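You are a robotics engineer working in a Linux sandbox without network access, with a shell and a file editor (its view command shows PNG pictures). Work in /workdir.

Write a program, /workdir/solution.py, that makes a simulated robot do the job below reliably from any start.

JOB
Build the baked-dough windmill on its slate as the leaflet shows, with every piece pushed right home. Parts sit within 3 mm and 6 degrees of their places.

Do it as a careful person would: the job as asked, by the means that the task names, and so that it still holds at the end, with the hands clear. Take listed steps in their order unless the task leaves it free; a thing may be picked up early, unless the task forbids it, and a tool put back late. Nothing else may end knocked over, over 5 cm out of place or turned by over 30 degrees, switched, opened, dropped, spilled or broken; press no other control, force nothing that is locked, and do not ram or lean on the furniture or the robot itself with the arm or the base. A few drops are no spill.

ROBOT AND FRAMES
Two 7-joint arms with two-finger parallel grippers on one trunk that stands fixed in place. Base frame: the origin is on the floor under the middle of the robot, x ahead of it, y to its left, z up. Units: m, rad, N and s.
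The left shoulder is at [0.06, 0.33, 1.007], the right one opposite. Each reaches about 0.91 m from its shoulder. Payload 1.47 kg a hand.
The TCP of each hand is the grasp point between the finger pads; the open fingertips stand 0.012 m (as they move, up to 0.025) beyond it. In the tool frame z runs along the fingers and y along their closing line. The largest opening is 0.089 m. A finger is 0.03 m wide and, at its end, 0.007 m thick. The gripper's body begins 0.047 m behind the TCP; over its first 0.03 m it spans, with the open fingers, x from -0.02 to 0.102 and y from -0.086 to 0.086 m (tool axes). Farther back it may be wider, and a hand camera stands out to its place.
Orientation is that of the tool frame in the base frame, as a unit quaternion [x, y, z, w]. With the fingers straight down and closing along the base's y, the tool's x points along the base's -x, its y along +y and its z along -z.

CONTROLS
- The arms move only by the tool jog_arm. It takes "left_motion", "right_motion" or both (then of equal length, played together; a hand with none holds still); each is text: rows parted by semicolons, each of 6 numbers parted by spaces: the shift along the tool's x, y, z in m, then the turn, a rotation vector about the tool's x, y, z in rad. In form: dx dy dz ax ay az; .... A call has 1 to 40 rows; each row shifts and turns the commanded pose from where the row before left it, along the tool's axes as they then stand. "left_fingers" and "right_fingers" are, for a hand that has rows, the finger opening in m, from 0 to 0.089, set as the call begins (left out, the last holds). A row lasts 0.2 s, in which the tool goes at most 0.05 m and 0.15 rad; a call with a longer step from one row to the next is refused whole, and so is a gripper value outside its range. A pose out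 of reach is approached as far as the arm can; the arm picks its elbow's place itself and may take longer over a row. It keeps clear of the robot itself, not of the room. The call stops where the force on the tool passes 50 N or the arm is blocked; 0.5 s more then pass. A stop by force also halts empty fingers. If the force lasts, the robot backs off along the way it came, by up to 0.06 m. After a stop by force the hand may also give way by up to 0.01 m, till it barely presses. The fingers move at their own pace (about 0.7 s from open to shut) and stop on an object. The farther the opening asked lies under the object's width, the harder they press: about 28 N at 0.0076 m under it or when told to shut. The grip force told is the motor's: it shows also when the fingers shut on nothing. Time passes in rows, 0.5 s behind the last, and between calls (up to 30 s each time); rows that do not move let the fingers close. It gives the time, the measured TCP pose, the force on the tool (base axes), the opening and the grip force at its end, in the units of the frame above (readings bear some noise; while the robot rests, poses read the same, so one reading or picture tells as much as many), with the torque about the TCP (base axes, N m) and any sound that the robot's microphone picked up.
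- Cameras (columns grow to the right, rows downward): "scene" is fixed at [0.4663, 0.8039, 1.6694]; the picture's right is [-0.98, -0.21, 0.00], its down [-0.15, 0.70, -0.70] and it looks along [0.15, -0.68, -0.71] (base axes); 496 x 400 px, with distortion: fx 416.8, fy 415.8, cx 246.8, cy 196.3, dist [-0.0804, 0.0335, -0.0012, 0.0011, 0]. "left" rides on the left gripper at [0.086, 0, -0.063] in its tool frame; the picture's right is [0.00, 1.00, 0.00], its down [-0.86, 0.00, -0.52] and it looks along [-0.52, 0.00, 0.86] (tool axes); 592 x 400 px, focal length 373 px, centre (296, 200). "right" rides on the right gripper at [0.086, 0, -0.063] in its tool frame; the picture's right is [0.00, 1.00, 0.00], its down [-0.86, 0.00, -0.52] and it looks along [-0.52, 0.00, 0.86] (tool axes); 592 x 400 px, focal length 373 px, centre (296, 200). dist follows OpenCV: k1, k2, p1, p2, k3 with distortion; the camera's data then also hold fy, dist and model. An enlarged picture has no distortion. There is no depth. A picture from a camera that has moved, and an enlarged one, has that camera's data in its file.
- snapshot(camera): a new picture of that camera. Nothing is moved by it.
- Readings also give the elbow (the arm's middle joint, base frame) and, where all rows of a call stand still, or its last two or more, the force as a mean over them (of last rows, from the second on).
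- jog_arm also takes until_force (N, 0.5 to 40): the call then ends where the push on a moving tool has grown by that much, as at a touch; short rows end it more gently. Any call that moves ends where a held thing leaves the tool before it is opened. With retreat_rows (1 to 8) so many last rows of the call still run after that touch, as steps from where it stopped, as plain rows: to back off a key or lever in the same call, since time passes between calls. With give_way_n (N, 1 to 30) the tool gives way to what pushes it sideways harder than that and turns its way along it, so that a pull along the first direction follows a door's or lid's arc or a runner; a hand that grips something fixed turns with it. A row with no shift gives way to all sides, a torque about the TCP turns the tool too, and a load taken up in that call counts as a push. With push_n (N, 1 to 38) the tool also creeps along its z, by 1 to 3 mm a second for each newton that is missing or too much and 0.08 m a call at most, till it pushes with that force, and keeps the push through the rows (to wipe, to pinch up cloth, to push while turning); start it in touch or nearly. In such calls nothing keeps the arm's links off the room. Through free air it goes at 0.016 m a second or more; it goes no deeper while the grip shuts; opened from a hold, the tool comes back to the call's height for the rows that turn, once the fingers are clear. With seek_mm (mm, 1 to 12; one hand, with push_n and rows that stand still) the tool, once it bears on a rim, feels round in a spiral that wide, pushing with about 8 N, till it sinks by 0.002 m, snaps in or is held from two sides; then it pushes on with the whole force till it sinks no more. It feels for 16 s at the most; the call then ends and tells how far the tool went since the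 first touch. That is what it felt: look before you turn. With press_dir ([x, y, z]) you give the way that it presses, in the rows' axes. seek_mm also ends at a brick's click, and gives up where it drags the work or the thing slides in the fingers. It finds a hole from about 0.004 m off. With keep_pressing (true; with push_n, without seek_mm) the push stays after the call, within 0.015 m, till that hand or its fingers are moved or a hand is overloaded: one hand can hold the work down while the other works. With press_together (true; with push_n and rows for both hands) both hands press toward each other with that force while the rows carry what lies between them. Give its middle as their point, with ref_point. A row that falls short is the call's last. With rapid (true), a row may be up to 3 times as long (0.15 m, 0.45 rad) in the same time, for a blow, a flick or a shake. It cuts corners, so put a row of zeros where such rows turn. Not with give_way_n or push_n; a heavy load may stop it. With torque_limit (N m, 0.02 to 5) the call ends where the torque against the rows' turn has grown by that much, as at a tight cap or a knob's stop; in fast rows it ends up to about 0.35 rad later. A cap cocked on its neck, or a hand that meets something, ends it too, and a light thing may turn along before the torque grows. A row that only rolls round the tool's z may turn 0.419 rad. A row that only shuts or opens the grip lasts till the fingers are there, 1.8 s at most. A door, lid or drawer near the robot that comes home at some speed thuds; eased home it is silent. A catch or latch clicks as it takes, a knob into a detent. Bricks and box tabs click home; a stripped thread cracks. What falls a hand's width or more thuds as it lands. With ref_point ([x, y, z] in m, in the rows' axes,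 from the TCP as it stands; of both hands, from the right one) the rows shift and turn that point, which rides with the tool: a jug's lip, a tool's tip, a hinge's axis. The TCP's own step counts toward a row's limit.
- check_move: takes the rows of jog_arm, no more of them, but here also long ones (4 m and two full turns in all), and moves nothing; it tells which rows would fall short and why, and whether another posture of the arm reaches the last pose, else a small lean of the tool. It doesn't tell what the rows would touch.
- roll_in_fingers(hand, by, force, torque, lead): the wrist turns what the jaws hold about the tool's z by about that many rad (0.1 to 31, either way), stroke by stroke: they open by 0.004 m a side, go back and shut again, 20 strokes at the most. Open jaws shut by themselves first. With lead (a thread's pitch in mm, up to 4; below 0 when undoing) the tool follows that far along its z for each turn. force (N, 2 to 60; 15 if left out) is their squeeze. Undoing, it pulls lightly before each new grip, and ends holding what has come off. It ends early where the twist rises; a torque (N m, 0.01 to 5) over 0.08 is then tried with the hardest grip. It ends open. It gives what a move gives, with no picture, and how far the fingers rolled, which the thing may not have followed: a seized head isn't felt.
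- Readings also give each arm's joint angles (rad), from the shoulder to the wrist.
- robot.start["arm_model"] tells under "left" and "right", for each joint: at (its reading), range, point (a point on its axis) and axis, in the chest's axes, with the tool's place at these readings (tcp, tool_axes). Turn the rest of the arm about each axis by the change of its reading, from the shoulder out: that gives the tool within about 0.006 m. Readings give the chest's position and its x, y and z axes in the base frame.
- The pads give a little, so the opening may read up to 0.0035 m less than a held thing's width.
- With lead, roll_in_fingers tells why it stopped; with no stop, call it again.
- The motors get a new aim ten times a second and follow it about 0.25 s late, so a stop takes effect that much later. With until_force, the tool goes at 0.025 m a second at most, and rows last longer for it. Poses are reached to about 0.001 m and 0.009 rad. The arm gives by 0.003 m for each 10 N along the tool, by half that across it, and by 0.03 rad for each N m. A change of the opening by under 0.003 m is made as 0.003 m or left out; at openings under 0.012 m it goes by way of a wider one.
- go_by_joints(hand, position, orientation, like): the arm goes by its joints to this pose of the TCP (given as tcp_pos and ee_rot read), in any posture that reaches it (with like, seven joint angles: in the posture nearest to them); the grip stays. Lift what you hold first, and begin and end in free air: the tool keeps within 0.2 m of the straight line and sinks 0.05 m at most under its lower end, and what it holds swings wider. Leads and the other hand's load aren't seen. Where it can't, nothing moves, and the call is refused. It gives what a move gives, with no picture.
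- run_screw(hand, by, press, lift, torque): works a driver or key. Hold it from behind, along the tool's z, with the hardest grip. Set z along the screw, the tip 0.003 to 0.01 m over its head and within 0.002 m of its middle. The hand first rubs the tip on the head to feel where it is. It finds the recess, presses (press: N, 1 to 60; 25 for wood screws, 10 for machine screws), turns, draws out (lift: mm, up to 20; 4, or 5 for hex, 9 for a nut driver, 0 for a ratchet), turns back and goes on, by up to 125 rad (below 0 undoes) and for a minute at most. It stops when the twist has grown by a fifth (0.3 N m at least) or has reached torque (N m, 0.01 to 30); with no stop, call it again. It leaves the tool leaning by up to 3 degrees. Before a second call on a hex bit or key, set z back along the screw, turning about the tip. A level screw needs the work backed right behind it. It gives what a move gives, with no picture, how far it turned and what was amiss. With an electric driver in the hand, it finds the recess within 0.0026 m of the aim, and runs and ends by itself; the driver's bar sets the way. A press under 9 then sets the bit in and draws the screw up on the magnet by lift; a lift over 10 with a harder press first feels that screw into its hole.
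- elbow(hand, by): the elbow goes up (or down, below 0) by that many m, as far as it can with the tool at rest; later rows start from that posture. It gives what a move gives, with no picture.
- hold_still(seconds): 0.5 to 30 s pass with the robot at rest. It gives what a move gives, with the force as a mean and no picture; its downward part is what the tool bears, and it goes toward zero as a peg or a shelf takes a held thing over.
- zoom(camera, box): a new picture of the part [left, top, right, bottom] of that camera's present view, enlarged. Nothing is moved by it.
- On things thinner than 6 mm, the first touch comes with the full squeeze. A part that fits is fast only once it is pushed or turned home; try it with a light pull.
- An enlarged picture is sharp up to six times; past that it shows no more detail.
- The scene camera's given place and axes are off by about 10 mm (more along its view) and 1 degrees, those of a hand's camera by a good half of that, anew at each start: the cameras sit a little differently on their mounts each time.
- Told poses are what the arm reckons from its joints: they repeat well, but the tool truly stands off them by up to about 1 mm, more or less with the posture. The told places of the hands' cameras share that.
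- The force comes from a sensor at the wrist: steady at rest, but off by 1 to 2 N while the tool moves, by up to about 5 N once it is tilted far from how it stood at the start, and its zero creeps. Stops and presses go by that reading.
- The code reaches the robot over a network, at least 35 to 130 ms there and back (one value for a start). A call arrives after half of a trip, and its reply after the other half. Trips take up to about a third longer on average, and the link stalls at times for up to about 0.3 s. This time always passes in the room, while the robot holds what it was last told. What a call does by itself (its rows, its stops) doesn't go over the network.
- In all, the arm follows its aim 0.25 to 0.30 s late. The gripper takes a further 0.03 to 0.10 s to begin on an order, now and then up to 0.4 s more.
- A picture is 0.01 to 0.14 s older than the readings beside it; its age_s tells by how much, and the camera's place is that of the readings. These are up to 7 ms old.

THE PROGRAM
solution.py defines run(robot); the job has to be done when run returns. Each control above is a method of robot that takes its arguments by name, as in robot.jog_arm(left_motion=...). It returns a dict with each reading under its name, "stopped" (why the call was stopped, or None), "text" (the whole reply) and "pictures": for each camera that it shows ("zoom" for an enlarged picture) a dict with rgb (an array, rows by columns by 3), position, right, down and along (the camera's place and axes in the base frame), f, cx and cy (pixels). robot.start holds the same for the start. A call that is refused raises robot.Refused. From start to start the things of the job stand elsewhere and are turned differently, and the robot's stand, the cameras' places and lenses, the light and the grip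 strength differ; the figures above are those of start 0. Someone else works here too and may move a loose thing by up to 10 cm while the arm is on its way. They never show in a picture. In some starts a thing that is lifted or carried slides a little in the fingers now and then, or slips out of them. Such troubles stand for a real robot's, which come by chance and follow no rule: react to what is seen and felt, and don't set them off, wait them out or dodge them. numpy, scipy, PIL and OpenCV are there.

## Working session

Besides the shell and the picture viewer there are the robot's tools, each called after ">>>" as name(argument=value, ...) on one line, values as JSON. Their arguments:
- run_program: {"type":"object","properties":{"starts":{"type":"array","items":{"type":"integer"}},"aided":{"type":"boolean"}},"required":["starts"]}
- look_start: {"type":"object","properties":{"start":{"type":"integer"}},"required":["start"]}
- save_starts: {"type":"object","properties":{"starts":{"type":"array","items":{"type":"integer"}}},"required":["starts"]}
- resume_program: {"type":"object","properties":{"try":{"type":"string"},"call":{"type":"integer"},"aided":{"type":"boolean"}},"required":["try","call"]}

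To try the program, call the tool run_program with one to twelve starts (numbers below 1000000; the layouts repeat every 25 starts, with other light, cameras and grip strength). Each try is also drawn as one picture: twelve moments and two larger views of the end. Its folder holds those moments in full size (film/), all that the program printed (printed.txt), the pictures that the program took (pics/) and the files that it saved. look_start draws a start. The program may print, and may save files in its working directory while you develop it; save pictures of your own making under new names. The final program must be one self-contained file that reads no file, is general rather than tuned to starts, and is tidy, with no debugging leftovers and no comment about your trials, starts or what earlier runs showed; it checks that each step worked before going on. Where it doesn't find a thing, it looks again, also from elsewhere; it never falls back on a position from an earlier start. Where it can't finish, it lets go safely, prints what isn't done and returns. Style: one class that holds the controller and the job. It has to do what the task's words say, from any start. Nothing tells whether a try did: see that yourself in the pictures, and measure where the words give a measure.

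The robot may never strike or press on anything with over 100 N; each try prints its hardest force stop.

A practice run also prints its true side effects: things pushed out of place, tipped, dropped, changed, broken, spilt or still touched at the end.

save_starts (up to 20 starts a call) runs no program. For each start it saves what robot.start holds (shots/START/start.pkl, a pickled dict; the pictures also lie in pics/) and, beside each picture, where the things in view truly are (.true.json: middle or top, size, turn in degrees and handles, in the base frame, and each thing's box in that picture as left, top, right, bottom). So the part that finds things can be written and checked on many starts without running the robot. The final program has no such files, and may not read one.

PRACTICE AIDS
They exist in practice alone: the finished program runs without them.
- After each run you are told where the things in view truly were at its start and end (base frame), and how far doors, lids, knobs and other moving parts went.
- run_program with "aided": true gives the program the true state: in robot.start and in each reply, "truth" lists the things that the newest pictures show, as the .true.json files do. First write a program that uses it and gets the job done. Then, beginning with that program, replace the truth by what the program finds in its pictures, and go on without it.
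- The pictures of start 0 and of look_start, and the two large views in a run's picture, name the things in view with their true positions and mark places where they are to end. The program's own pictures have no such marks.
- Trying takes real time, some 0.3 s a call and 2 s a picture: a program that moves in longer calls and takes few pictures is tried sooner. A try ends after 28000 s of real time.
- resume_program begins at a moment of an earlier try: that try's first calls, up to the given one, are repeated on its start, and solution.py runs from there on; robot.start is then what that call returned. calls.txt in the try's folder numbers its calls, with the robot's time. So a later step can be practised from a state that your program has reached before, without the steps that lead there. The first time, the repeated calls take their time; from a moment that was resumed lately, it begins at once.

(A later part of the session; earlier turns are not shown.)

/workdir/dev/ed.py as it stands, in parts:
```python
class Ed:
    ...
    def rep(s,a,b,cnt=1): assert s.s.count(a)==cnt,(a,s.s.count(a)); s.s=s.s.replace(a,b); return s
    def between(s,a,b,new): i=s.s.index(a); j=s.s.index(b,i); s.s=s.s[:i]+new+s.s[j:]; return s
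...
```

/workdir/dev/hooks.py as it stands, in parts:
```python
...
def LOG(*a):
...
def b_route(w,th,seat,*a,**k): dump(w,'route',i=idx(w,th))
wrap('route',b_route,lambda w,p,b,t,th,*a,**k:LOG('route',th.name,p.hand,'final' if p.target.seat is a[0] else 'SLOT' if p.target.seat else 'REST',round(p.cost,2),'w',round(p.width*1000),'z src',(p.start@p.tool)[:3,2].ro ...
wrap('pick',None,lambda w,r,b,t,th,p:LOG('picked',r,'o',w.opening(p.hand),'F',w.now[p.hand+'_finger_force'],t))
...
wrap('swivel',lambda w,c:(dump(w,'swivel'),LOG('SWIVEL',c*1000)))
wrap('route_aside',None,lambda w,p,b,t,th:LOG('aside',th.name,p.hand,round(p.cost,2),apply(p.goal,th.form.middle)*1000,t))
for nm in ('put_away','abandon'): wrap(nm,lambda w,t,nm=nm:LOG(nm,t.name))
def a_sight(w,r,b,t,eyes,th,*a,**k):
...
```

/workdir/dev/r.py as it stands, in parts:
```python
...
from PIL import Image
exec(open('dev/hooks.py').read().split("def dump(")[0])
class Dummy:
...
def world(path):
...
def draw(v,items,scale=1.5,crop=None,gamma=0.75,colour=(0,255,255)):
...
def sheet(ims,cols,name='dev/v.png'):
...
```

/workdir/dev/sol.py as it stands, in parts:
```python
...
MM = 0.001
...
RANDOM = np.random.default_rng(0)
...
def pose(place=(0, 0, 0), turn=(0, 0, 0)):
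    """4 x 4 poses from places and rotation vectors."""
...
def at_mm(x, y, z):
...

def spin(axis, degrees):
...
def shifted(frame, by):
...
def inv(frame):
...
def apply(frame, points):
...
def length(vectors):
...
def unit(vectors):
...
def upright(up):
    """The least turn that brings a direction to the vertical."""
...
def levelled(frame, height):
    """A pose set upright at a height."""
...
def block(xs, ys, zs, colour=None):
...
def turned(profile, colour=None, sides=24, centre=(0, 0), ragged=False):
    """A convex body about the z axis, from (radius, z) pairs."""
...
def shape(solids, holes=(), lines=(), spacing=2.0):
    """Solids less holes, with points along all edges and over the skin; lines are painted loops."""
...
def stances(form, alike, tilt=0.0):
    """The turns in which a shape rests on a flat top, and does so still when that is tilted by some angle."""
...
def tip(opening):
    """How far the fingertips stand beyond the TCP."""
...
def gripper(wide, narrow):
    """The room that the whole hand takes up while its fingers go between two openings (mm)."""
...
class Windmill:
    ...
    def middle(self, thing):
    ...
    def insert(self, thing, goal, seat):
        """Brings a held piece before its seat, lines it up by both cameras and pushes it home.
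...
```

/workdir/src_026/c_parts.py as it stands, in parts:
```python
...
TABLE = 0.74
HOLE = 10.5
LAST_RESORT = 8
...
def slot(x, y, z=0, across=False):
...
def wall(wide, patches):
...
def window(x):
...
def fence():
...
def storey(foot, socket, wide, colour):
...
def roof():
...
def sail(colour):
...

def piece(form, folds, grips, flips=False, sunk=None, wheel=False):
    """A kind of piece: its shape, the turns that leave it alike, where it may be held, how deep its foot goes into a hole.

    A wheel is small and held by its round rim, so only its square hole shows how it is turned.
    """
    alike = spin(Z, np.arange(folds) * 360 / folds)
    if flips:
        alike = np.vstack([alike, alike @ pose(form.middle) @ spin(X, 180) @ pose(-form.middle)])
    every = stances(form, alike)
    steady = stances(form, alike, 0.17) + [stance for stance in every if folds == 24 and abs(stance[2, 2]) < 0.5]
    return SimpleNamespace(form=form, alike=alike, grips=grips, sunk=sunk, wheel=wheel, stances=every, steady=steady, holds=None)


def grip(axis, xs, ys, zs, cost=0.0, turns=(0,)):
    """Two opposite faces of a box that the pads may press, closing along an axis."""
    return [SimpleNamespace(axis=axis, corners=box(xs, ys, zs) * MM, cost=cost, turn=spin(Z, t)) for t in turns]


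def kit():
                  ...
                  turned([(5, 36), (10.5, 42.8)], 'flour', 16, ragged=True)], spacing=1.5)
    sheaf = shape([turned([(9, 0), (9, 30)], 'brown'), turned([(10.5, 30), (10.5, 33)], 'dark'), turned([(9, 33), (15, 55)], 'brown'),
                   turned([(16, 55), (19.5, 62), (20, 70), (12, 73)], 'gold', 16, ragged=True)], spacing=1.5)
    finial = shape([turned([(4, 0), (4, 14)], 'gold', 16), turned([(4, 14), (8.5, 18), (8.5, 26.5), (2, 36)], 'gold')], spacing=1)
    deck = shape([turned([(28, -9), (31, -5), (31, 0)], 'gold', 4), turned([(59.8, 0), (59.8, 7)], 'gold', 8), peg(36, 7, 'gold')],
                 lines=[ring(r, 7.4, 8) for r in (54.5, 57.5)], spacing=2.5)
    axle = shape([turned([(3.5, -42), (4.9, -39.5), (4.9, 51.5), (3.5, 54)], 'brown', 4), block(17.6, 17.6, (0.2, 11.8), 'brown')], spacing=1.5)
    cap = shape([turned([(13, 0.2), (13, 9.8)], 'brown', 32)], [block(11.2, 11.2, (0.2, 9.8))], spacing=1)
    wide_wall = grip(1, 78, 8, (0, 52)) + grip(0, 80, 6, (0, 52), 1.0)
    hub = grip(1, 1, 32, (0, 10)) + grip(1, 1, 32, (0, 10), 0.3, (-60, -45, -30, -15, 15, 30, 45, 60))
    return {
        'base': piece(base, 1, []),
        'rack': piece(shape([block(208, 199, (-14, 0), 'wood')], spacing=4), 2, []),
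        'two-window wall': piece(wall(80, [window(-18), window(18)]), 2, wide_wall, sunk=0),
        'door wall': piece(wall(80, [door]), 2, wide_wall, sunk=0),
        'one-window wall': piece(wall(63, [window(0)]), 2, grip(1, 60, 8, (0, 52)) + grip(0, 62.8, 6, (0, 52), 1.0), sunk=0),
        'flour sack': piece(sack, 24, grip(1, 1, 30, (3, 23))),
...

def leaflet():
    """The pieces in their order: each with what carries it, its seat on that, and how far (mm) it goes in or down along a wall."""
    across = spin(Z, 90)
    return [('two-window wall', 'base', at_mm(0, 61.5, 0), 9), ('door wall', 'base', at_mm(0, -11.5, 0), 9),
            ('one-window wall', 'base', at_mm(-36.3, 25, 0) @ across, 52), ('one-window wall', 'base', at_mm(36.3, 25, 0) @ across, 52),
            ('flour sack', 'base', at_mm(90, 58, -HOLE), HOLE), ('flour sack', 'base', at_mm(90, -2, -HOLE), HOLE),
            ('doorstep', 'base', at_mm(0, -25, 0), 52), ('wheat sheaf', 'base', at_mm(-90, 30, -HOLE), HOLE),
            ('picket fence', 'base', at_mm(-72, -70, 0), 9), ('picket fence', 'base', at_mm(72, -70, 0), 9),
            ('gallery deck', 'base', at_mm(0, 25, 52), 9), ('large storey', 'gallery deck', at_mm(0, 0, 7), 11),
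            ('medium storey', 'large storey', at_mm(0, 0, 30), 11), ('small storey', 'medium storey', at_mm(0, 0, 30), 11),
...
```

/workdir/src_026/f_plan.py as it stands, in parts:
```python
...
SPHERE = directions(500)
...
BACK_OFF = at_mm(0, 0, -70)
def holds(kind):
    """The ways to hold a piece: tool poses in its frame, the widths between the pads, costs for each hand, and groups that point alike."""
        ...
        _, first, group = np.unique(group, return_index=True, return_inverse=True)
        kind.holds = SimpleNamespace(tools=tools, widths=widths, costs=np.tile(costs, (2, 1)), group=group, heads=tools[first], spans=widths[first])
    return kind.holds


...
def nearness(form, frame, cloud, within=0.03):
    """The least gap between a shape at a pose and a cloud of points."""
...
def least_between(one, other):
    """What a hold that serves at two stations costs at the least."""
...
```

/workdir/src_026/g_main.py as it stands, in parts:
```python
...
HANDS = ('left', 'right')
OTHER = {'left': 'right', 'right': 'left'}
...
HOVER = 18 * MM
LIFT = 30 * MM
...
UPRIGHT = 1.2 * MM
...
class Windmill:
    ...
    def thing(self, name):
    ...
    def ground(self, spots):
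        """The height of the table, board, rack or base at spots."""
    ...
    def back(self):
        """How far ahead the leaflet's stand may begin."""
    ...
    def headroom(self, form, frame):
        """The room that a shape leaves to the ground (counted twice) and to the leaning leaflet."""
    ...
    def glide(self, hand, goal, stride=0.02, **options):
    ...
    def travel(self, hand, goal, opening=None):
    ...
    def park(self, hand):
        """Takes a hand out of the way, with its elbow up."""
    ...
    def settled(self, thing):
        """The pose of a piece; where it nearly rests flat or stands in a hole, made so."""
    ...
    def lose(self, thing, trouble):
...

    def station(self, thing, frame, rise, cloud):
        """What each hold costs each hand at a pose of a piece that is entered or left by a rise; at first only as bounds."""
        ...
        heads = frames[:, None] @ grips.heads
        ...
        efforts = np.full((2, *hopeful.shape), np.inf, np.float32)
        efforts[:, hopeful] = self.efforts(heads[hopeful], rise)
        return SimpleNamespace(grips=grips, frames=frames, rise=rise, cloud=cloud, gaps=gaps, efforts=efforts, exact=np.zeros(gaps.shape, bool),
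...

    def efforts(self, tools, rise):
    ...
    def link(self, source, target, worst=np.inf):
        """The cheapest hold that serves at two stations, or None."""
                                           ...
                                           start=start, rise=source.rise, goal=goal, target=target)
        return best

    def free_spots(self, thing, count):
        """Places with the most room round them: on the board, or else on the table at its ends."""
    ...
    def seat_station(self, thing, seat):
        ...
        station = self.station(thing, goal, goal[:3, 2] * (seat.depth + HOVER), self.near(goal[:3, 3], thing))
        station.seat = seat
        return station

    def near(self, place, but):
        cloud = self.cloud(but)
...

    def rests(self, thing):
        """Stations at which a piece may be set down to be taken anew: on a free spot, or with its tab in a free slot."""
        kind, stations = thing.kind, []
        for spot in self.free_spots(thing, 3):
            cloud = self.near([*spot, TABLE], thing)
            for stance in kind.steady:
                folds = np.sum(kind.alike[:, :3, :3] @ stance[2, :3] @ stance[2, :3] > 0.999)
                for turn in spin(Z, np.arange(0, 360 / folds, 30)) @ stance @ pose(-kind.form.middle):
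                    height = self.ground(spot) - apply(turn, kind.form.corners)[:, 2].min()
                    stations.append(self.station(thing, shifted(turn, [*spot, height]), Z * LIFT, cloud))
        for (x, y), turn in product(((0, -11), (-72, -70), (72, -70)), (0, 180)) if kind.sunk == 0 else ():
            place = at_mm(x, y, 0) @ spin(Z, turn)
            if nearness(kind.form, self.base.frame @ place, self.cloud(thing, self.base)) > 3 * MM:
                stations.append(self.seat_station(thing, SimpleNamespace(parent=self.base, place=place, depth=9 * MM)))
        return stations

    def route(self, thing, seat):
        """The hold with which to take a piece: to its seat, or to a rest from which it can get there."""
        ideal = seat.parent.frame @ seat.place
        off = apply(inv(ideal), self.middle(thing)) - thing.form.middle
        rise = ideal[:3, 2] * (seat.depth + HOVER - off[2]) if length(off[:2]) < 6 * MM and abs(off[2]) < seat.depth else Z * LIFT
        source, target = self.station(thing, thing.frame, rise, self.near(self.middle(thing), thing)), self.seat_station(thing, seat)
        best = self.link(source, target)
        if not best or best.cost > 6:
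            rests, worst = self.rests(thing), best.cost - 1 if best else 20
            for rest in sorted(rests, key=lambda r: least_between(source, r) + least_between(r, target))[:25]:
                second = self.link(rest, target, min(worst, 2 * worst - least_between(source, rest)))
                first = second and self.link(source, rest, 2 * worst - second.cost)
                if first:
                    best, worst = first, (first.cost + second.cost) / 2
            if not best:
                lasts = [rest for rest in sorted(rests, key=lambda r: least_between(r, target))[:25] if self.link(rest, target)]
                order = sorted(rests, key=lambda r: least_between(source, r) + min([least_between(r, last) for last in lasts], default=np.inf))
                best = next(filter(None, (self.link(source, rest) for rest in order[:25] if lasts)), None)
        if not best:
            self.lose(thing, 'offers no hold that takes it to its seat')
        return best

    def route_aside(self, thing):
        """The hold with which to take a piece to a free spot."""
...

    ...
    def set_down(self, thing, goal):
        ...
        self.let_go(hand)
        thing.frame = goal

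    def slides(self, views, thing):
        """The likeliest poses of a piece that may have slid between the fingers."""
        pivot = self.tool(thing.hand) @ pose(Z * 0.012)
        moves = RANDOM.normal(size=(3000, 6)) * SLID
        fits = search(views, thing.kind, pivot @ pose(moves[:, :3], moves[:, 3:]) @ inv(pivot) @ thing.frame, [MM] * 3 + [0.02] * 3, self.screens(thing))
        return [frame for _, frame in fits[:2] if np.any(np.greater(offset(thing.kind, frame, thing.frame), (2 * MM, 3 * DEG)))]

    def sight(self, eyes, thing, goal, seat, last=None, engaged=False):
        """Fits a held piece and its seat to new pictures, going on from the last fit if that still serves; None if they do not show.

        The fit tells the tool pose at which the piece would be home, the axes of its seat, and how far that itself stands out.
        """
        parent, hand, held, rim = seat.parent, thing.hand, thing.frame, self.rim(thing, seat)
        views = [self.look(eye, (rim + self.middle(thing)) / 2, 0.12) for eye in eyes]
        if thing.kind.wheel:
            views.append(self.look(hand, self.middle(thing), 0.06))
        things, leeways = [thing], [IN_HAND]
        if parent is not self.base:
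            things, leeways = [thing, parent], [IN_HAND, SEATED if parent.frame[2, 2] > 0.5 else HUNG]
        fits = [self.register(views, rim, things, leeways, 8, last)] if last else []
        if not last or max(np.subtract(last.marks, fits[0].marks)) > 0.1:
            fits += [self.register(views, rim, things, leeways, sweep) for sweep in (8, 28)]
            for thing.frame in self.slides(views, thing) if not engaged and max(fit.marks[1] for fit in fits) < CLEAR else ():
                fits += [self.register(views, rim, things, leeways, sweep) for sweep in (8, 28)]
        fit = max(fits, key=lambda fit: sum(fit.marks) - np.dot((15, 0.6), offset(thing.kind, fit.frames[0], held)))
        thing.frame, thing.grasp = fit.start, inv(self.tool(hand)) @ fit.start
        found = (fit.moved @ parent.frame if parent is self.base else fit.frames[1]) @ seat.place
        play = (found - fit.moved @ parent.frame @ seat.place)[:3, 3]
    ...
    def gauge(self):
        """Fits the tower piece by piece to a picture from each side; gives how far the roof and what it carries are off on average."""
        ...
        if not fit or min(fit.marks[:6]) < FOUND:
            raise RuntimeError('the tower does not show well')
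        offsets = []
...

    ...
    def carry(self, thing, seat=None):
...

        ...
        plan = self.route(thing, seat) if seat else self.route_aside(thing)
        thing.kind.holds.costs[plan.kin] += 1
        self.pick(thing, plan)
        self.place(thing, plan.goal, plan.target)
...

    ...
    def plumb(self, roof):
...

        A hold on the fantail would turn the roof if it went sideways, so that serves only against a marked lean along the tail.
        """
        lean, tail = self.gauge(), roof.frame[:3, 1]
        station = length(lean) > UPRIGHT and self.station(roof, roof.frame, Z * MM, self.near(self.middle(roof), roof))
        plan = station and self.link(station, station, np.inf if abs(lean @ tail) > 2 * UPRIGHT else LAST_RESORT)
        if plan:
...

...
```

```bash
cd /workdir; sed -n '/MOUNT light sail/,$p' runs/026_start159/log.txt | grep -E "route|hunt|STOP|!!" | cut -c1-170 | head -24; sed -n '/MOUNT picket/,$p' runs/026_start174/log.txt | grep -E "route|hunt|STOP|!!" | cut -c1-170 | sed -n 2,14p
cat > dev/w1.py <<'E'
from r import *
ims=[]
for f in sys.argv[1:]:
    w,V,s=world(f); t=w.all[s['i']]; print(f,(w.middle(t)*1000).round(),t.frame[2,:3].round(2).tolist(), w.base.frame[:3,3])
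    ims+=[draw(v,[(t.form,t.frame,[])],1) for v in V[:3]]
sheet(ims,3)
E
python dev/w1.py $(ls runs/026_start174/*_hunt.pkl | tail -1) $(ls runs/026_start159/*_hunt.pkl | tail -1)
```

```text
 574  1412s   route light sail right final 2.95 w 32 z src [-0.01, 0.0, -1.0] dst [1.0, -0.0, -0.0] [1.4s]
 585  1451s     STOP stopped in row 14 (right hand): the held thing left the tool; the commanded pose is now the measured one [ 561.5 -228.3  959.4] F [2.0, -0.8, -0.6] M
 585  1451s    !! travel the light sail slipped out
 585  1451s   !! insert the light sail slipped out
 592  1482s    hunt light sail 0.09 [ 526.2 -236.7  756.9]  [0.3s]
 592  1482s    hunt light sail 0.1 [ 537.  -242.6  851.2]  [0.1s]
 592  1482s    hunt light sail 0.13 [ 535.6 -256.9  846.5]  [0.3s]
 599  1511s    hunt light sail 0.71 [ 541.  -325.9  756.7]  [0.4s]
 606  1533s    hunt light sail 0.27 [ 538.1 -324.4  756.9]  [0.3s]
 606  1533s    hunt light sail 0.71 [ 541.  -326.1  756.9]  [0.1s]
 606  1533s    hunt light sail 0.7 [ 541.  -326.1  757. ]  [0.5s]
 606  1533s   route light sail right REST 2.44 w 32 z src [-0.0, -0.0, -1.0] dst [0.0, -0.0, -1.0] [3.3s]
 617  1567s    STOP  [ 588.9 -208.7  780.1] F [0.7, -0.7, -0.1] M [0.13, 0.13, 0.01]
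 619  1571s   route light sail right REST 2.37 w 32 z src [0.0, -0.0, -1.0] dst [0.0, -0.0, -1.0] [3.5s]
 629  1590s    STOP  [ 590.3 -207.6  781.3] F [0.8, -0.9, -0.7] M [0.15, 0.12, 0.0]
 631  1594s   route light sail right REST 2.37 w 32 z src [0.0, -0.0, -1.0] dst [0.0, -0.0, -1.0] [3.6s]
 641  1613s    STOP  [ 590.8 -208.6  781. ] F [0.8, -0.8, -0.2] M [0.13, 0.11, 0.0]
 643  1616s   route light sail right REST 2.37 w 32 z src [0.0, -0.0, -1.0] dst [0.0, -0.0, -1.0] [3.4s]
 653  1635s    STOP  [ 590.3 -207.9  780.4] F [0.8, -0.9, -0.4] M [0.14, 0.14, 0.01]
 655  1639s   route light sail right REST 2.37 w 32 z src [0.0, -0.0, -1.0] dst [0.0, -0.0, -1.0] [3.5s]
 665  1658s    STOP  [ 589.2 -207.9  780. ] F [0.9, -1.0, -0.4] M [0.14, 0.14, 0.0]
 667  1662s   route light sail right REST 2.37 w 32 z src [0.0, -0.0, -1.0] dst [0.0, -0.0, -1.0] [3.5s]
 677  1681s    STOP  [ 590.5 -208.2  780.4] F [0.8, -1.0, -0.4] M [0.15, 0.12, 0.02]
 679  1684s   route light sail right REST 2.37 w 32 z src [0.0, -0.0, -1.0] dst [0.0, -0.0, -1.0] [3.6s]
 376   967s    STOP  [640.9  43.2 805.7] F [-0.3, 0.2, 0.3] M [-0.01, 0.01, 0.01]
 382   970s   route picket fence left final 0.52 w 8 z src [0.0, 0.26, -0.97] dst [-0.0, -0.26, -0.97] [0.1s]
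 392  1000s     STOP stopped in row 14 (left hand): the held thing left the tool; the commanded pose is now the measured one [616.6 106.  894.8] F [-0.6, -0.3, 0.0] M [0.
 392  1000s    !! travel the picket fence slipped out
 392  1000s   !! insert the picket fence slipped out
 399  1021s    hunt picket fence 0.14 [623.8 103.5 795.7] err [-4.8 -7.6 27.7] y97.1/105 t0.3/93 [0.4s]
 399  1021s    hunt picket fence 0.24 [628.4 110.1 776.5] err [-0.2 -1.   8.5] y104.7/105 t90.5/93 [0.2s]
 399  1021s    hunt picket fence 0.39 [628.3 110.6 769.8] err [-0.3 -0.5  1.8] y-74.9/105 t94.7/93 [0.4s]
 399  1021s   !! route the picket fence offers no hold that takes it to its seat
 406  1048s    hunt picket fence 0.18 [622.3 113.1 786.1] err [-6.2  2.  18.1] y98.1/105 t0.2/93 [0.4s]
 406  1048s    hunt picket fence 0.3 [628.1 112.7 773.4] err [-0.5  1.6  5.4] y102.6/105 t98.3/93 [0.2s]
 406  1048s    hunt picket fence 0.59 [628.3 110.5 768.6] err [-0.3 -0.6  0.6] y104.5/105 t93.4/93 [0.4s]
 406  1048s   !! route the picket fence offers no hold that takes it to its seat
runs/026_start174/s0455_hunt.pkl [628. 112. 770.] [-0.13, 0.98, -0.15] [ 0.7 -0.   0.8]
runs/026_start159/s0606_hunt.pkl [ 541. -326.  757.] [0.0, -0.01, -1.0] [0.6 0.1 0.8]
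```

View /workdir/dev/v.png

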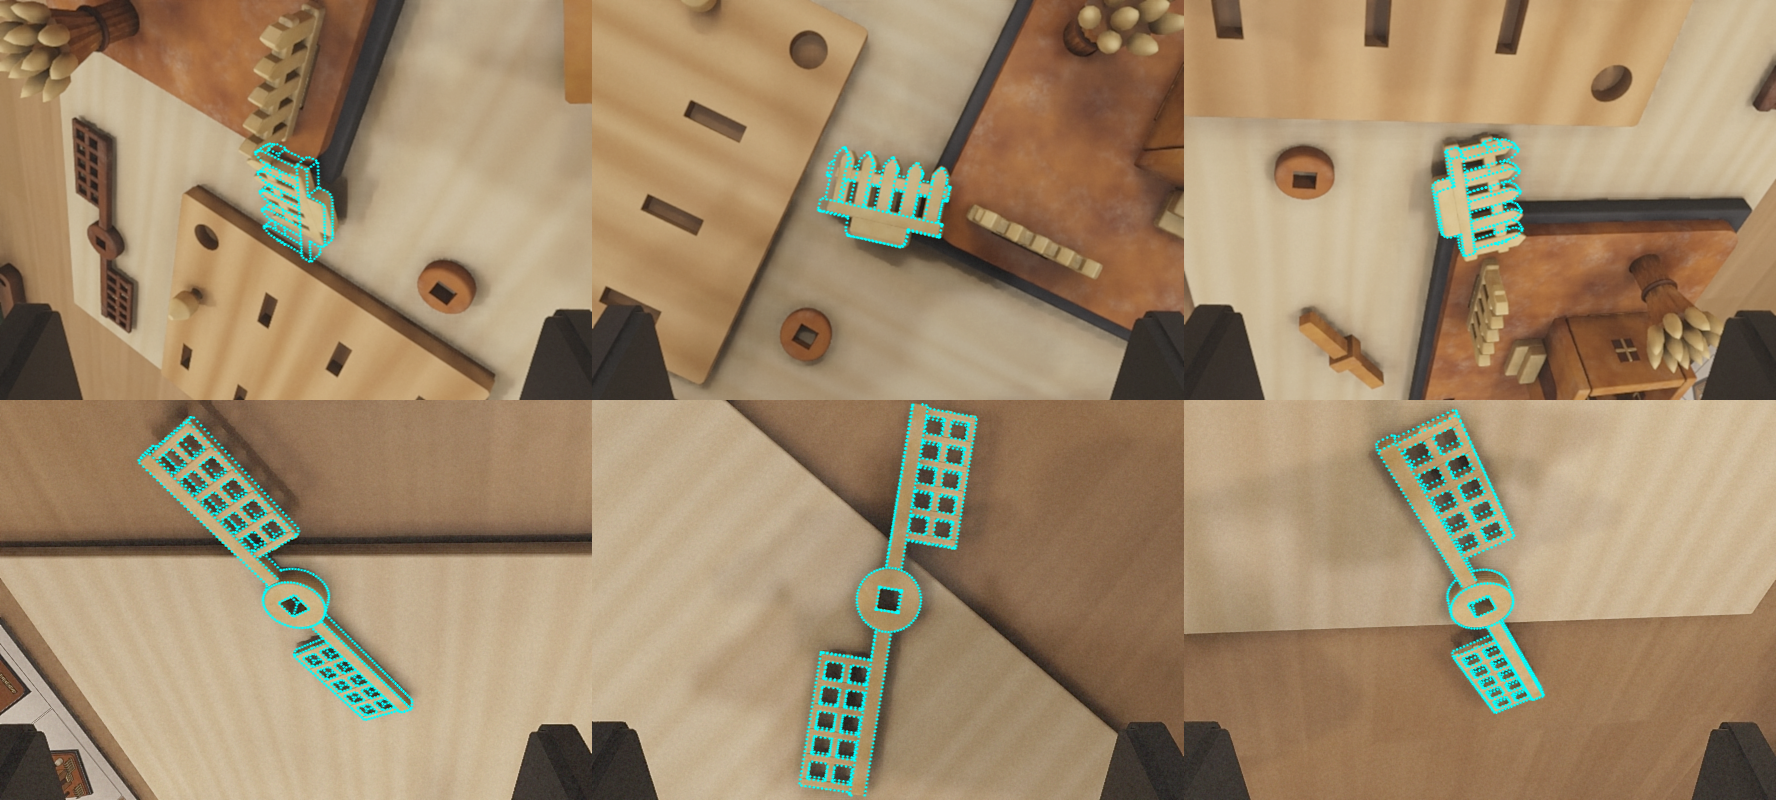

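```bash
cd /workdir && grep -B2 "gauge the tower" runs/026_start152/log.txt | cut -c1-420 | head -12; grep -E "MOUNT|GAUGE|PLUMB hold" runs/026_start152/log.txt | tail -16 | cut -c1-30; sed -n '/MOUNT wheat/,/MOUNT picket/p' runs/026_start174/log.txt | cut -c1-200 | sed -n 2,32p
```

```text
 592  1460s    let go None [0.3, 0.3, 0.5] None None
 594  1463s   PLUMB False [3.4s]
 596  1471s    !! gauge the tower does not show well
 596  1471s   !! plumb the tower does not show well
 599  1485s    !! gauge the tower does not show well
 599  1485s   !! plumb the tower does not show well
 602  1500s    !! gauge the tower does not show well
 315   802s  ==== MOUNT large 
 338   844s  ==== MOUNT medium
 359   892s  ==== MOUNT small 
 381   947s  ==== MOUNT roof r
 407  1016s    GAUGE [-0.6 -0.
 407  1016s  ==== MOUNT finial
 437  1092s    GAUGE [ 0.  -0.
 437  1092s  ==== MOUNT axle r
 490  1205s    GAUGE [0.5 0.1]
 490  1205s  ==== MOUNT dark s
 536  1316s    GAUGE [0.7 0.2]
 536  1316s  ==== MOUNT light 
 582  1424s    GAUGE [1.2 0.4]
 591  1458s    PLUMB hold left
 602  1500s  ==== MOUNT hub ca
 653  1604s    GAUGE [ 1.1 -0.
 278   724s   route wheat sheaf left final 0.84 w 40 z src [0.25, -0.06, -0.97] dst [0.25, -0.07, -0.97] [0.1s]
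 283   743s     spot wheat sheaf 0.0 moved [0. 0.] err [-0.   0.   0.8] y1.7/-90 t0.2/0 [0.0s]
 285   748s     free  [673.4 179.2 838.3] F [-0.2, 0.1, -0.5] M [-0.02, -0.03, 0.01]
 288   753s   picked None o 0.0376 F 4.4 [0.3s]
 291   768s    watch ['left', 'right'] [ 0.7  0.6 -0.4] [0.5s]
 293   768s     reg2/8 mill 0.46 [-0.7  0.4 -0.9][-0.1  0.1 -0. ] | wheat sheaf 0.61 [ 5.3 -0.2  1.8][-0.3 -0.5 -0.2] err [ 5.2 -2.   0.2] y-14.7/-92 t0.6/0
 293   768s     reg2/28 mill 0.46 [-0.7  0.4 -0.9][-0.1  0.1 -0. ] | wheat sheaf 0.60 [ 5.3 -0.2  1.8][-0.3 -0.5 -0.2] err [ 5.2 -2.   0.2] y-14.7/-92 t0.6/0
 293   768s    short [ 1.1  4.8 28.3] [-0.5 -0.2  0.3] [4.6 6.1] home [734.9  61.8 762.9] [0.6s]
 296   771s     reg2/t mill 0.47 [-0.6  0.3 -0.7][-0.2  0.1  0. ] | wheat sheaf 0.57 [ 6.4 -0.4  2.5][-0.3 -0.2 -0.2] err [ 6.5 -2.4 -0.1] y-15.3/-92 t0.2/1
 296   771s    short [ 0.4  1.5 15.9] [ 0.2 -0.1 -0.3] [4.7 5.7] home [733.5  61.9 763.6] [0.1s]
 299   772s     reg2/t mill 0.45 [-0.7  0.  -0.7][-0.2  0.1  0. ] | wheat sheaf 0.58 [ 7.3 -0.4  3. ][-0.3 -0.1 -0.2] err [ 7.5 -2.1 -0.2] y-14.9/-92 t0.3/1
 299   772s    short [-0.   1.6 16.8] [0.2 0.2 0.1] [4.5 5.8] home [732.4  61.9 763.8] [0.1s]
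 302   774s     reg2/t mill 0.43 [-0.6  0.2 -0.6][-0.2  0.   0. ] | wheat sheaf 0.58 [ 8.4 -0.5  3.7][-0.3  0.1 -0.2] err [ 9.4 -2.8 -1. ] y-15.0/-92 t0.0/0
 302   774s    short [ 0.8  1.4 16. ] [-0.  0.  0.] [4.3 5.8] home [731.2  62.3 764.3] [0.1s]
 304   778s    free  [727.5  63.4 847.5] F [0.1, 0.4, 3.5] M [-0.04, -0.04, 0.0]
 304   778s    let go wheat sheaf [0.1, 0.4, 3.5] None [732.8  62.1 801.6]
 310   783s     reg4/8 mill 0.68 [-0.8  0.3 -0.5][-0.3 -0.1  0. ] | wheat sheaf 0.39 [-2.4 -1.3  0.1][ 0.6  0.5 -0.2] err [-30.3  -1.3  14.1] y-90.3/-87 t0.7/80
 310   783s     reg4/28 mill 0.68 [-0.8  0.3 -0.5][-0.3 -0.1  0. ] | wheat sheaf 0.39 [-2.4 -1.3  0.1][ 0.6  0.4 -0.2] err [-30.3  -1.3  14.1] y-90.3/-87 t0.8/80
 318   811s     reg3/8 mill 0.60 [-0.1  0.3  0.1][-0.2 -0.1 -0.1] | wheat sheaf 0.30 [-0.2 -0.  -1.8][-0.1  0.3 -0.1] err [-28.1  -0.1  12.2] y-90.1/-87 t0.4/80
 318   811s     reg3/28 mill 0.60 [-0.1  0.3  0. ][-0.2 -0.1 -0.1] | wheat sheaf 0.37 [ 0.3 -0.3 -9. ][-0.4  0.4 -0.1] err [-27.6  -0.3   5. ] y-90.1/-87 t0.6/80
 318   811s    !! verify the wheat sheaf does not sit right
 318   811s   !! insert the wheat sheaf does not sit right
 318   811s   seek wheat sheaf
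 324   833s    hunt wheat sheaf 0.08 [731.7  34.7 810.9] err [-36.9 -25.4  24.9] y11.6/-87 t0.4/80 [0.4s]
 324   833s    hunt wheat sheaf 0.54 [768.   59.7 786.8] err [-0.6 -0.4  0.8] y-132.2/-87 t79.6/80 [0.2s]
 324   833s    hunt wheat sheaf 0.51 [768.6  59.8 788.3] err [ 0.  -0.3  2.3] y136.7/-87 t75.3/80 [0.5s]
 324   833s   route wheat sheaf left REST 2.27 w 40 z src [0.43, -0.06, -0.9] dst [0.36, 0.21, -0.91] [2.3s]
 326   845s     spot wheat sheaf 0.54 moved [2.3 1.1] err [ 0.  -0.2  3. ] y-121.5/-87 t80.6/80 [0.0s]
 328   850s     free  [791.2  59.7 813.3] F [-0.1, 0.1, -0.3] M [-0.01, -0.02, 0.0]
 331   854s   picked None o 0.0372 F 5.9 [0.1s]
 334   863s    STOP  [530.2 -59.8 791.7] F [0.0, -0.1, -0.4] M [0.07, -0.04, 0.02]
```

```bash
cd /workdir && for s in 164 170 171 152 157 165; do echo "$s holds $(grep -c 'PLUMB hold' runs/026_start$s/log.txt) $(grep GAUGE runs/026_start$s/log.txt | tail -1 | cut -c12- | sed 's/\[[0-9.]*s\]//; s/ gal.*sma [^ ]*//')"; done; python -c "import mujoco" 2>&1 | tail -1; sed -n '/MOUNT wheat/,/MOUNT picket/p' runs/026_start157/log.txt | cut -c1-150 | sed -n 2,10p
```

```text
164 holds 2     GAUGE [ 1.9 -0.7]  roo 2.2,-0.1/2,0 fin 1.9,-0.4 axl 2.2,-0.5 dar 2.2,-1.1 lig 2.2,-0.7 hub 2.2,-1.1 
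170 holds 4     GAUGE [1.  0.1]  roo 0.8,0.3/0,1 fin 1.7,0.1 axl 0.8,-0.0 dar 0.8,0.6 lig 0.8,-0.2 hub 0.8,-0.4 
171 holds 3     GAUGE [ 0.8 -0.1]  roo 0.9,0.7/0,1 fin 1.0,0.2 axl 0.9,-0.2 dar 0.9,-0.7 lig 0.9,-0.3 hub 0.9,-0.5 
152 holds 1     GAUGE [ 1.1 -0. ]  roo 1.0,-0.1/1,0 fin 1.6,0.3 axl 1.0,-0.1 dar 1.0,-0.0 lig 1.0,-0.1 hub 1.0,-0.1 
157 holds 2     GAUGE [1.7 0.4]  roo 1.9,0.6/1,1 fin 2.4,-0.0 axl 1.9,0.5 dar 1.8,0.0 lig 1.9,0.4 hub 1.9,0.5 
165 holds 1     GAUGE [ 2.1 -0.1]  roo 2.3,0.5/1,1 fin 2.2,0.1 axl 2.3,0.0 dar 2.3,-0.6 lig 2.3,-0.3 hub 2.3,-0.2 
 275   733s   route wheat sheaf left final 0.61 w 40 z src [0.0, -0.0, -1.0] dst [-0.0, 0.0, -1.0] [0.1s]
 279   750s     !! spot the wheat sheaf does not show where it was
 279   750s    !! close_on the wheat sheaf does not show where it was
 279   750s   !! pick the wheat sheaf does not show where it was
 279   750s   seek wheat sheaf
 285   768s    hunt wheat sheaf 0.06 [518.2 206.5 802.8] err [58.2 82.9 36.7] y2.0/-65 t0.4/81 [0.4s]
 285   768s    hunt wheat sheaf 0.07 [549.9 194.7 796.9] err [90.  71.1 30.8] y-0.7/-65 t172.7/81 [0.2s]
 285   768s    hunt wheat sheaf 0.05 [554.  194.6 804.6] err [94.  70.9 38.5] y-33.0/-65 t29.3/81 [0.6s]
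 292   794s    hunt wheat sheaf 0.62 [459.8 123.7 767.1] err [-0.1  0.1  1. ] y167.2/-65 t79.1/81 [0.7s]
```

```bash
cd /workdir && cat > /tmp/e4.py <<'E'
import sys; sys.path.insert(0,'dev')
from ed import Ed
with Ed('src/c_parts.py') as e:
    e.between("def piece(form","def grip(",'''def piece(form, folds, grips, flips=False, sunk=None, wheel=False, leans=()):
    """A kind of piece: its shape, the turns that leave it alike, where it may be held, how deep its foot goes into a hole.

    A wheel is small and held by its round rim, so only its square hole shows how it is turned.
    Leans are poses from which a piece that lay face down falls face up.
    """
    alike = spin(Z, np.arange(folds) * 360 / folds)
    if flips:
        alike = np.vstack([alike, alike @ pose(form.middle) @ spin(X, 180) @ pose(-form.middle)])
    every = stances(form, alike)
    steady = stances(form, alike, 0.17) + [stance for stance in every if folds == 24 and abs(stance[2, 2]) < 0.5]
    return SimpleNamespace(form=form, alike=alike, grips=grips, sunk=sunk, wheel=wheel, stances=every, steady=steady, leans=leans, holds=None)


''')
    e.rep('''    """Two opposite faces of a box that the pads may press, closing along an axis."""''','''    """Two opposite faces of a box that the pads may press, closing along an axis. A last resort never serves for mounting."""''')
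    e.between("    wide_wall = grip(1, 78","def leaflet():",'''    endwise = grip(2, 26, 6, (-9, 52), LAST_RESORT)
    wide_wall = grip(1, 78, 8, (0, 52)) + grip(0, 80, 6, (0, 52), 1.0) + endwise
    hub = (grip(1, 1, 32, (0, 10)) + grip(1, 1, 32, (0, 10), 0.3, (-60, -45, -30, -15, 15, 30, 45, 60))
           + grip(1, (66, 96), (-3.8, 28.8), (2, 8), LAST_RESORT))
    leans = at_mm(-98, 0, 0) @ spin(Y, [-45, -55]) @ at_mm(98, 0, 0)

    def storey_grips(foot, wide):
        return (grip(1, wide - 2, wide, (30, 38.5)) + grip(1, 0.37 * foot, foot - 1, (1, 12), 1.5)
                + grip(1, 0.37 * foot, foot - 1, (1, 12), LAST_RESORT, [45]) + grip(2, wide - 4, wide - 4, (0, 41), LAST_RESORT))

    return {
        'base': piece(base, 1, []),
        'rack': piece(shape([block(208, 199, (-14, 0), 'wood')], spacing=4), 2, []),
        'two-window wall': piece(wall(80, [window(-18), window(18)]), 2, wide_wall, sunk=0),
        'door wall': piece(wall(80, [door]), 2, wide_wall, sunk=0),
        'one-window wall': piece(wall(63, [window(0)]), 2, grip(1, 60, 8, (0, 52)) + grip(0, 62.8, 6, (0, 52), 1.0) + endwise, sunk=0),
        'flour sack': piece(sack, 24, grip(1, 1, 30, (3, 23)) + grip(2, 10, 10, (0, 43), LAST_RESORT)),
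        'doorstep': piece(step, 1, grip(0, 36, (-8, 7), (0, 12)) + grip(1, 34, (-12, 8), (0, 6), 0.3)
                          + grip(2, 27, (-2, 3), (-9, 14), 0.6), sunk=0),
        'wheat sheaf': piece(sheaf, 24, grip(1, 1, 39.5, (58, 71)) + grip(1, 1, 18, (2, 29), 0.5), sunk=HOLE),
        'picket fence': piece(fence(), 2, grip(1, 56, 7.5, (0, 29)) + grip(0, 62, 6, (0, 24), 1.0)
                              + grip(2, 26, 6, (-9, 33.6), LAST_RESORT), sunk=0),
        'gallery deck': piece(deck, 4, grip(1, 34, 36, (7, 15.5)) + grip(1, 56, 62, (-5, 0), 1.5)),
        'large storey': piece(storey(72, 36, 30, 'brown'), 4, storey_grips(72, 30)),
        'medium storey': piece(storey(64, 30, 25, 'brown'), 4, storey_grips(64, 25)),
        'small storey': piece(storey(56, 25, 22, 'brown'), 4, storey_grips(56, 22)),
        'roof': piece(roof(), 1, grip(0, 56, 23, (0, 30)) + grip(2, 18, 18, (0, 48), 2) + grip(0, 12, (50, 74), (24, 42), LAST_RESORT)),
        'finial': piece(finial, 24, grip(1, 1, 17, (18, 27)), sunk=HOLE),
        'axle': piece(axle, 4, grip(1, 16, 18, (0, 12)) + grip(1, 9, 10, (26, 50), LAST_RESORT), flips=True),
        'dark sail': piece(sail('dark'), 2, hub, leans=leans),
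        'light sail': piece(sail('gold'), 2, hub, leans=leans),
        'hub cap': piece(cap, 4, grip(1, 1, 26, (0, 10), 0, range(0, 90, 15)) + grip(2, 18, 18, (0, 10), LAST_RESORT), flips=True, wheel=True),
    }


''')
E
python /tmp/e4.py; sed -n '/^def holds/,/^def openings/p' src/f_plan.py | head -16
```

```text
def holds(kind):
    """The ways to hold a piece: tool poses in its frame, the widths between the pads, costs for each hand, and groups that point alike."""
    if kind.holds is None:
        rows, heads, spans = [], [], []
        for grip, angle in product(kind.grips, range(0, 360, 15)):
            low, high = grip.corners.min(axis=0), grip.corners.max(axis=0)
            closing, width = np.eye(3)[grip.axis], (high - low)[grip.axis]
            forward_axis = apply(spin(closing, angle), np.roll(closing, 1))
            frame = grip.turn @ framed((low + high) / 2, np.cross(closing, forward_axis), closing, forward_axis)
            both = [frame @ pose(-Z * 0.018) @ spin(Z, turn) for turn in (0, 180)]
            fresh = []
            for flip, head in enumerate(both):
                if not any(np.abs(kind.alike @ head - known).max(axis=(1, 2)).min() < 1e-5 and span == width for known, span in zip(heads, spans)):
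                    fresh.append((len(heads), flip))
                    heads.append(head)
                    spans.append(width)
```

```bash
cd /workdir && cat > /tmp/e5.py <<'E'
import sys; sys.path.insert(0,'dev')
from ed import Ed
with Ed('src/c_parts.py') as e:
    e.rep('''        return (grip(1, wide - 2, wide, (30, 38.5)) + grip(1, 0.37 * foot, foot - 1, (1, 12), 1.5)
                + grip(1, 0.37 * foot, foot - 1, (1, 12), LAST_RESORT, [45]) + grip(2, wide - 4, wide - 4, (0, 41), LAST_RESORT))
''','''        sides = (1, 0.36 * foot, foot - 1, (1, 12))
        return grip(1, wide - 2, wide, (30, 38.5)) + grip(*sides, 1.5) + grip(*sides, LAST_RESORT, [45])
''')
with Ed('src/f_plan.py') as e:
    e.rep("        kind.holds = SimpleNamespace(tools=tools, widths=widths, costs=np.tile(costs, (2, 1)), group=group, heads=tools[first], spans=widths[first])",
          "        kind.holds = SimpleNamespace(tools=tools, widths=widths, costs=np.tile(costs, (2, 1)), makeshift=costs >= LAST_RESORT, group=group,\n                                     heads=tools[first], spans=widths[first])")
with Ed('src/g_main.py') as e:
    e.rep('''        station.seat = seat
        return station
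''','''        station.seat = seat
        station.gaps[:, station.grips.makeshift], station.least[:, station.grips.makeshift] = -np.inf, np.inf
        return station
''')
    e.between("    def rests(self, thing):","    def route_aside(",'''    def rests(self, thing):
        """Stations at which a piece may be set down to be taken anew: on a free spot, or with its tab in a free slot."""
        kind, stations = thing.kind, []
        for spot in self.free_spots(thing, 3):
            cloud = self.near([*spot, TABLE], thing)
            for stance, cost in [(stance, 0) for stance in kind.steady] + [(lean, LAST_RESORT) for lean in kind.leans]:
                folds = np.sum(kind.alike[:, :3, :3] @ stance[2, :3] @ stance[2, :3] > 0.999)
                for turn in spin(Z, np.arange(0, 360 / folds, 30)) @ stance @ pose(-kind.form.middle):
                    height = self.ground(spot) - apply(turn, kind.form.corners)[:, 2].min()
                    stations.append(self.station(thing, shifted(turn, [*spot, height]), Z * LIFT, cloud, cost))
        for (x, y), turn in product(((0, -11), (-72, -70), (72, -70)), (0, 180)) if kind.sunk == 0 else ():
            place = at_mm(x, y, 0) @ spin(Z, turn)
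            if nearness(kind.form, self.base.frame @ place, self.cloud(thing, self.base)) > 3 * MM:
                stations.append(self.seat_station(thing, SimpleNamespace(parent=self.base, place=place, depth=9 * MM)))
        return stations

    def route(self, thing, seat):
        """The hold with which to take a piece: to its seat, or to a rest from which it can get there in one or two more moves."""
        ideal = seat.parent.frame @ seat.place
        off = apply(inv(ideal), self.middle(thing)) - thing.form.middle
        rise = ideal[:3, 2] * (seat.depth + HOVER - off[2]) if length(off[:2]) < 6 * MM and abs(off[2]) < seat.depth else Z * LIFT
        source, target = self.station(thing, thing.frame, rise, self.near(self.middle(thing), thing)), self.seat_station(thing, seat)
        best = self.link(source, target)
        if not best or best.cost > 6:
            rests, worst = self.rests(thing), best.cost - 1 if best else 20
            for rest in sorted(rests, key=lambda r: least_between(source, r) + least_between(r, target))[:25]:
                second = self.link(rest, target, min(worst, 2 * worst - least_between(source, rest)))
                first = second and self.link(source, rest, 2 * worst - second.cost)
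                if first:
                    best, worst = first, (first.cost + second.cost) / 2
            if not best and self.link(source, source):
                lasts = list(islice((rest for rest in sorted(rests, key=lambda r: least_between(r, target)) if self.link(rest, target)), 40))
                pairs = sorted(product(rests, lasts), key=lambda pair: least_between(source, pair[0]) + least_between(*pair))[:400]
                best = next(filter(None, (self.link(*pair) and self.link(source, pair[0]) for pair in pairs)), None)
        return best

''')
    e.rep('''        if not best:
            self.lose(thing, 'offers no hold that takes it out of the way')
        return best
''','''        return best
''')
    e.rep("    def station(self, thing, frame, rise, cloud):","    def station(self, thing, frame, rise, cloud, cost=0):")
    e.rep("efforts[:, hopeful] = self.efforts(heads[hopeful], rise)","efforts[:, hopeful] = np.add(self.efforts(heads[hopeful], rise), cost)")
    e.rep('''        thing.frame = goal

    def slides''','''        thing.frame = goal
        if self.settled(thing) is goal:
            thing.mark = 0

    def draw_out(self, thing):
        """Draws a piece that offers no hold some way into the open, with the fingertips on top of it."""
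        form, middle = thing.form, self.middle(thing)
        cloud, skin = self.near(middle, thing), apply(thing.frame, form.skin)
        top = skin[np.argmax(skin[:, 2] - length((skin - middle)[:, :2]))]
        ways = 0.04 * unit(SPHERE[238:262] * [1, 1, 0]) + RANDOM.normal(size=(24, 3)) * [0.01, 0.01, 0]
        way = max(ways, key=lambda way: sum(nearness(form, shifted(thing.frame, share * way + 3 * MM * Z), cloud) for share in (0.2, 0.4, 0.7, 1)))
        tools = [pose(top + 8 * MM * Z) @ upright(-along) @ spin(Z, roll) @ spin(X, 180) @ pose(-Z * tip(0))
                 for along, roll in product(SPHERE[SPHERE[:, 2] < -0.6], range(0, 360, 45))]
        costs = np.array(self.efforts(np.array(tools), way + LIFT * Z)) + 3 * np.array(tools)[:, 2, 2]
        for side, index in zip(*np.unravel_index(np.argsort(costs, axis=None)[:np.isfinite(costs).sum()], costs.shape)):
            hand, tool, shut = HANDS[side], tools[index], gripper(4, 4)
            stages = (tool @ BACK_OFF, tool, shifted(tool, -8 * MM * Z), shifted(tool, way - 8 * MM * Z))
            if all(min(nearness(shut, stage, cloud), self.headroom(shut, stage)) > 2 * MM for stage in stages):
                self.park(OTHER[hand])
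                self.travel(hand, tool @ BACK_OFF, 4 * MM)
                self.glide(hand, tool, 0.01)
                self.glide(hand, shifted(tool, -12 * MM * Z), MM, until_force=2.5)
                self.glide(hand, shifted(self.tool(hand), way), 3 * MM, until_force=6)
                self.glide(hand, shifted(self.tool(hand), 8 * MM * Z) @ BACK_OFF, 0.01)
                thing.frame = shifted(thing.frame, way / 2)
                break
        self.lose(thing, 'offered no hold where it lay')

    def slides''')
    e.rep('''        thing.kind.holds.costs[plan.kin] += 1
''','''        if not plan:
            self.draw_out(thing)
        thing.kind.holds.costs[plan.kin] += 1
''')
    e.rep('''        lean, tail = self.gauge(), roof.frame[:3, 1]
''','''        tail = roof.frame[:3, 1]
        lean = self.gauge() + (0.6 * MM * tail if len(self.built) <= len(self.pieces) else 0)
''')
    e.rep("abs(lean @ tail) > 2 * UPRIGHT else","abs(lean @ tail) > 1.6 * UPRIGHT else")
    e.rep('''        A hold on the fantail would turn''','''        Until the mill is complete it is drawn a little to the front, as each piece that is pushed on takes it back.
        A hold on the fantail would turn''')
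    e.rep('''            raise RuntimeError('the tower does not show well')''','''            self.park(HANDS[0])
            raise RuntimeError('the tower does not show well')''')
with Ed('dev/hooks.py') as e:
    e.rep("lambda w,p,b,t,th,*a,**k:LOG('route',th.name,p.hand,","lambda w,p,b,t,th,*a,**k:LOG('route NONE',t) if not p else LOG('route',th.name,p.hand,")
    e.rep("lambda w,p,b,t,th:LOG('aside',","lambda w,p,b,t,th:p and LOG('aside',")
    e.rep("for nm in ('put_away','abandon')","for nm in ('put_away','abandon','draw_out')")
E
python /tmp/e5.py && ./build.sh && cat > dev/w8.py <<'E'
from r import *
np.set_printoptions(precision=2,suppress=True,linewidth=200)
for f in sys.argv[1:]:
    w,V,s=world(f); t=w.all[s['i']]
    name,carrier,place,depth=leaflet()[len(w.built)-1]
    seat=SimpleNamespace(parent=next(b for b in w.built if b.name==carrier),place=place,depth=depth*MM)
    for n in range(4):
        t0=time.process_time(); p=w.route(t,seat)
        if not p: print('NONE',time.process_time()-t0); break
        print(name,p.hand,'final' if p.target.seat is seat else 'rest',round(p.cost,1),'w',round(p.width*1000),'src z',(p.start@p.tool)[:3,2],'dst z',(p.goal@p.tool)[:3,2],'x',(p.goal@p.tool)[:3,0],'at',(p.goal@p.tool)[:3,3].tolist(),'up',p.goal[2,:3],f'{time.process_time()-t0:.1f}')
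        if p.target.seat is seat: break
        t.frame=p.goal
        if w.settled(t) is p.goal: t.frame=levelled(p.goal,0.752); print('falls')
E
python dev/w8.py runs/026_start159/s0606_route.pkl $(ls runs/026_start174/*_route.pkl | tail -1) runs/025_start146/s0464_route.pkl
```

```text
light sail right rest 19.6 w 33 src z [-0.26  0.43 -0.87] dst z [0.   1.   0.09] x [-0.   -0.09  1.  ] at [0.5316163787841798, -0.4400967196239091, 0.8820768003259285] up [0.82 0.   0.57] 3.1
falls
light sail right final 2.2 w 32 src z [ 0.  0. -1.] dst z [ 1. -0. -0.] x [-0.  0. -1.] at [0.5565330693727025, 0.07026884077673001, 0.9441246535376543] up [1. 0. 0.] 0.3
picket fence left rest 10.3 w 43 src z [-0.08  0.08 -0.99] dst z [-0.5  -0.01 -0.87] x [ 0.87 -0.01 -0.5 ] at [0.5254738358990356, 0.44992466817244525, 0.7692474374642984] up [ 0.   -1.   -0.01] 0.4
picket fence left final 4.5 w 62 src z [ 0.   -0.87 -0.49] dst z [ 0.5  -0.   -0.87] x [-0.87  0.   -0.5 ] at [0.6186891539304011, -0.10187672603867114, 0.8018273316715487] up [0. 0. 1.] 0.0
finial right rest 4.7 w 17 src z [ 0.06 -0.01 -1.  ] dst z [ 0.  0. -1.] x [0.5  0.87 0.  ] at [0.3752191772460937, -0.17543607279407522, 0.77988693380517] up [-1. -0.  0.] 1.2
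finial left final 5.4 w 17 src z [-0.43 -0.75 -0.5 ] dst z [-0.13 -0.48 -0.87] x [ 0.22  0.84 -0.5 ] at [0.5908150327176651, -0.05717990621393289, 0.9946110470485756] up [0. 0. 1.] 0.3
```

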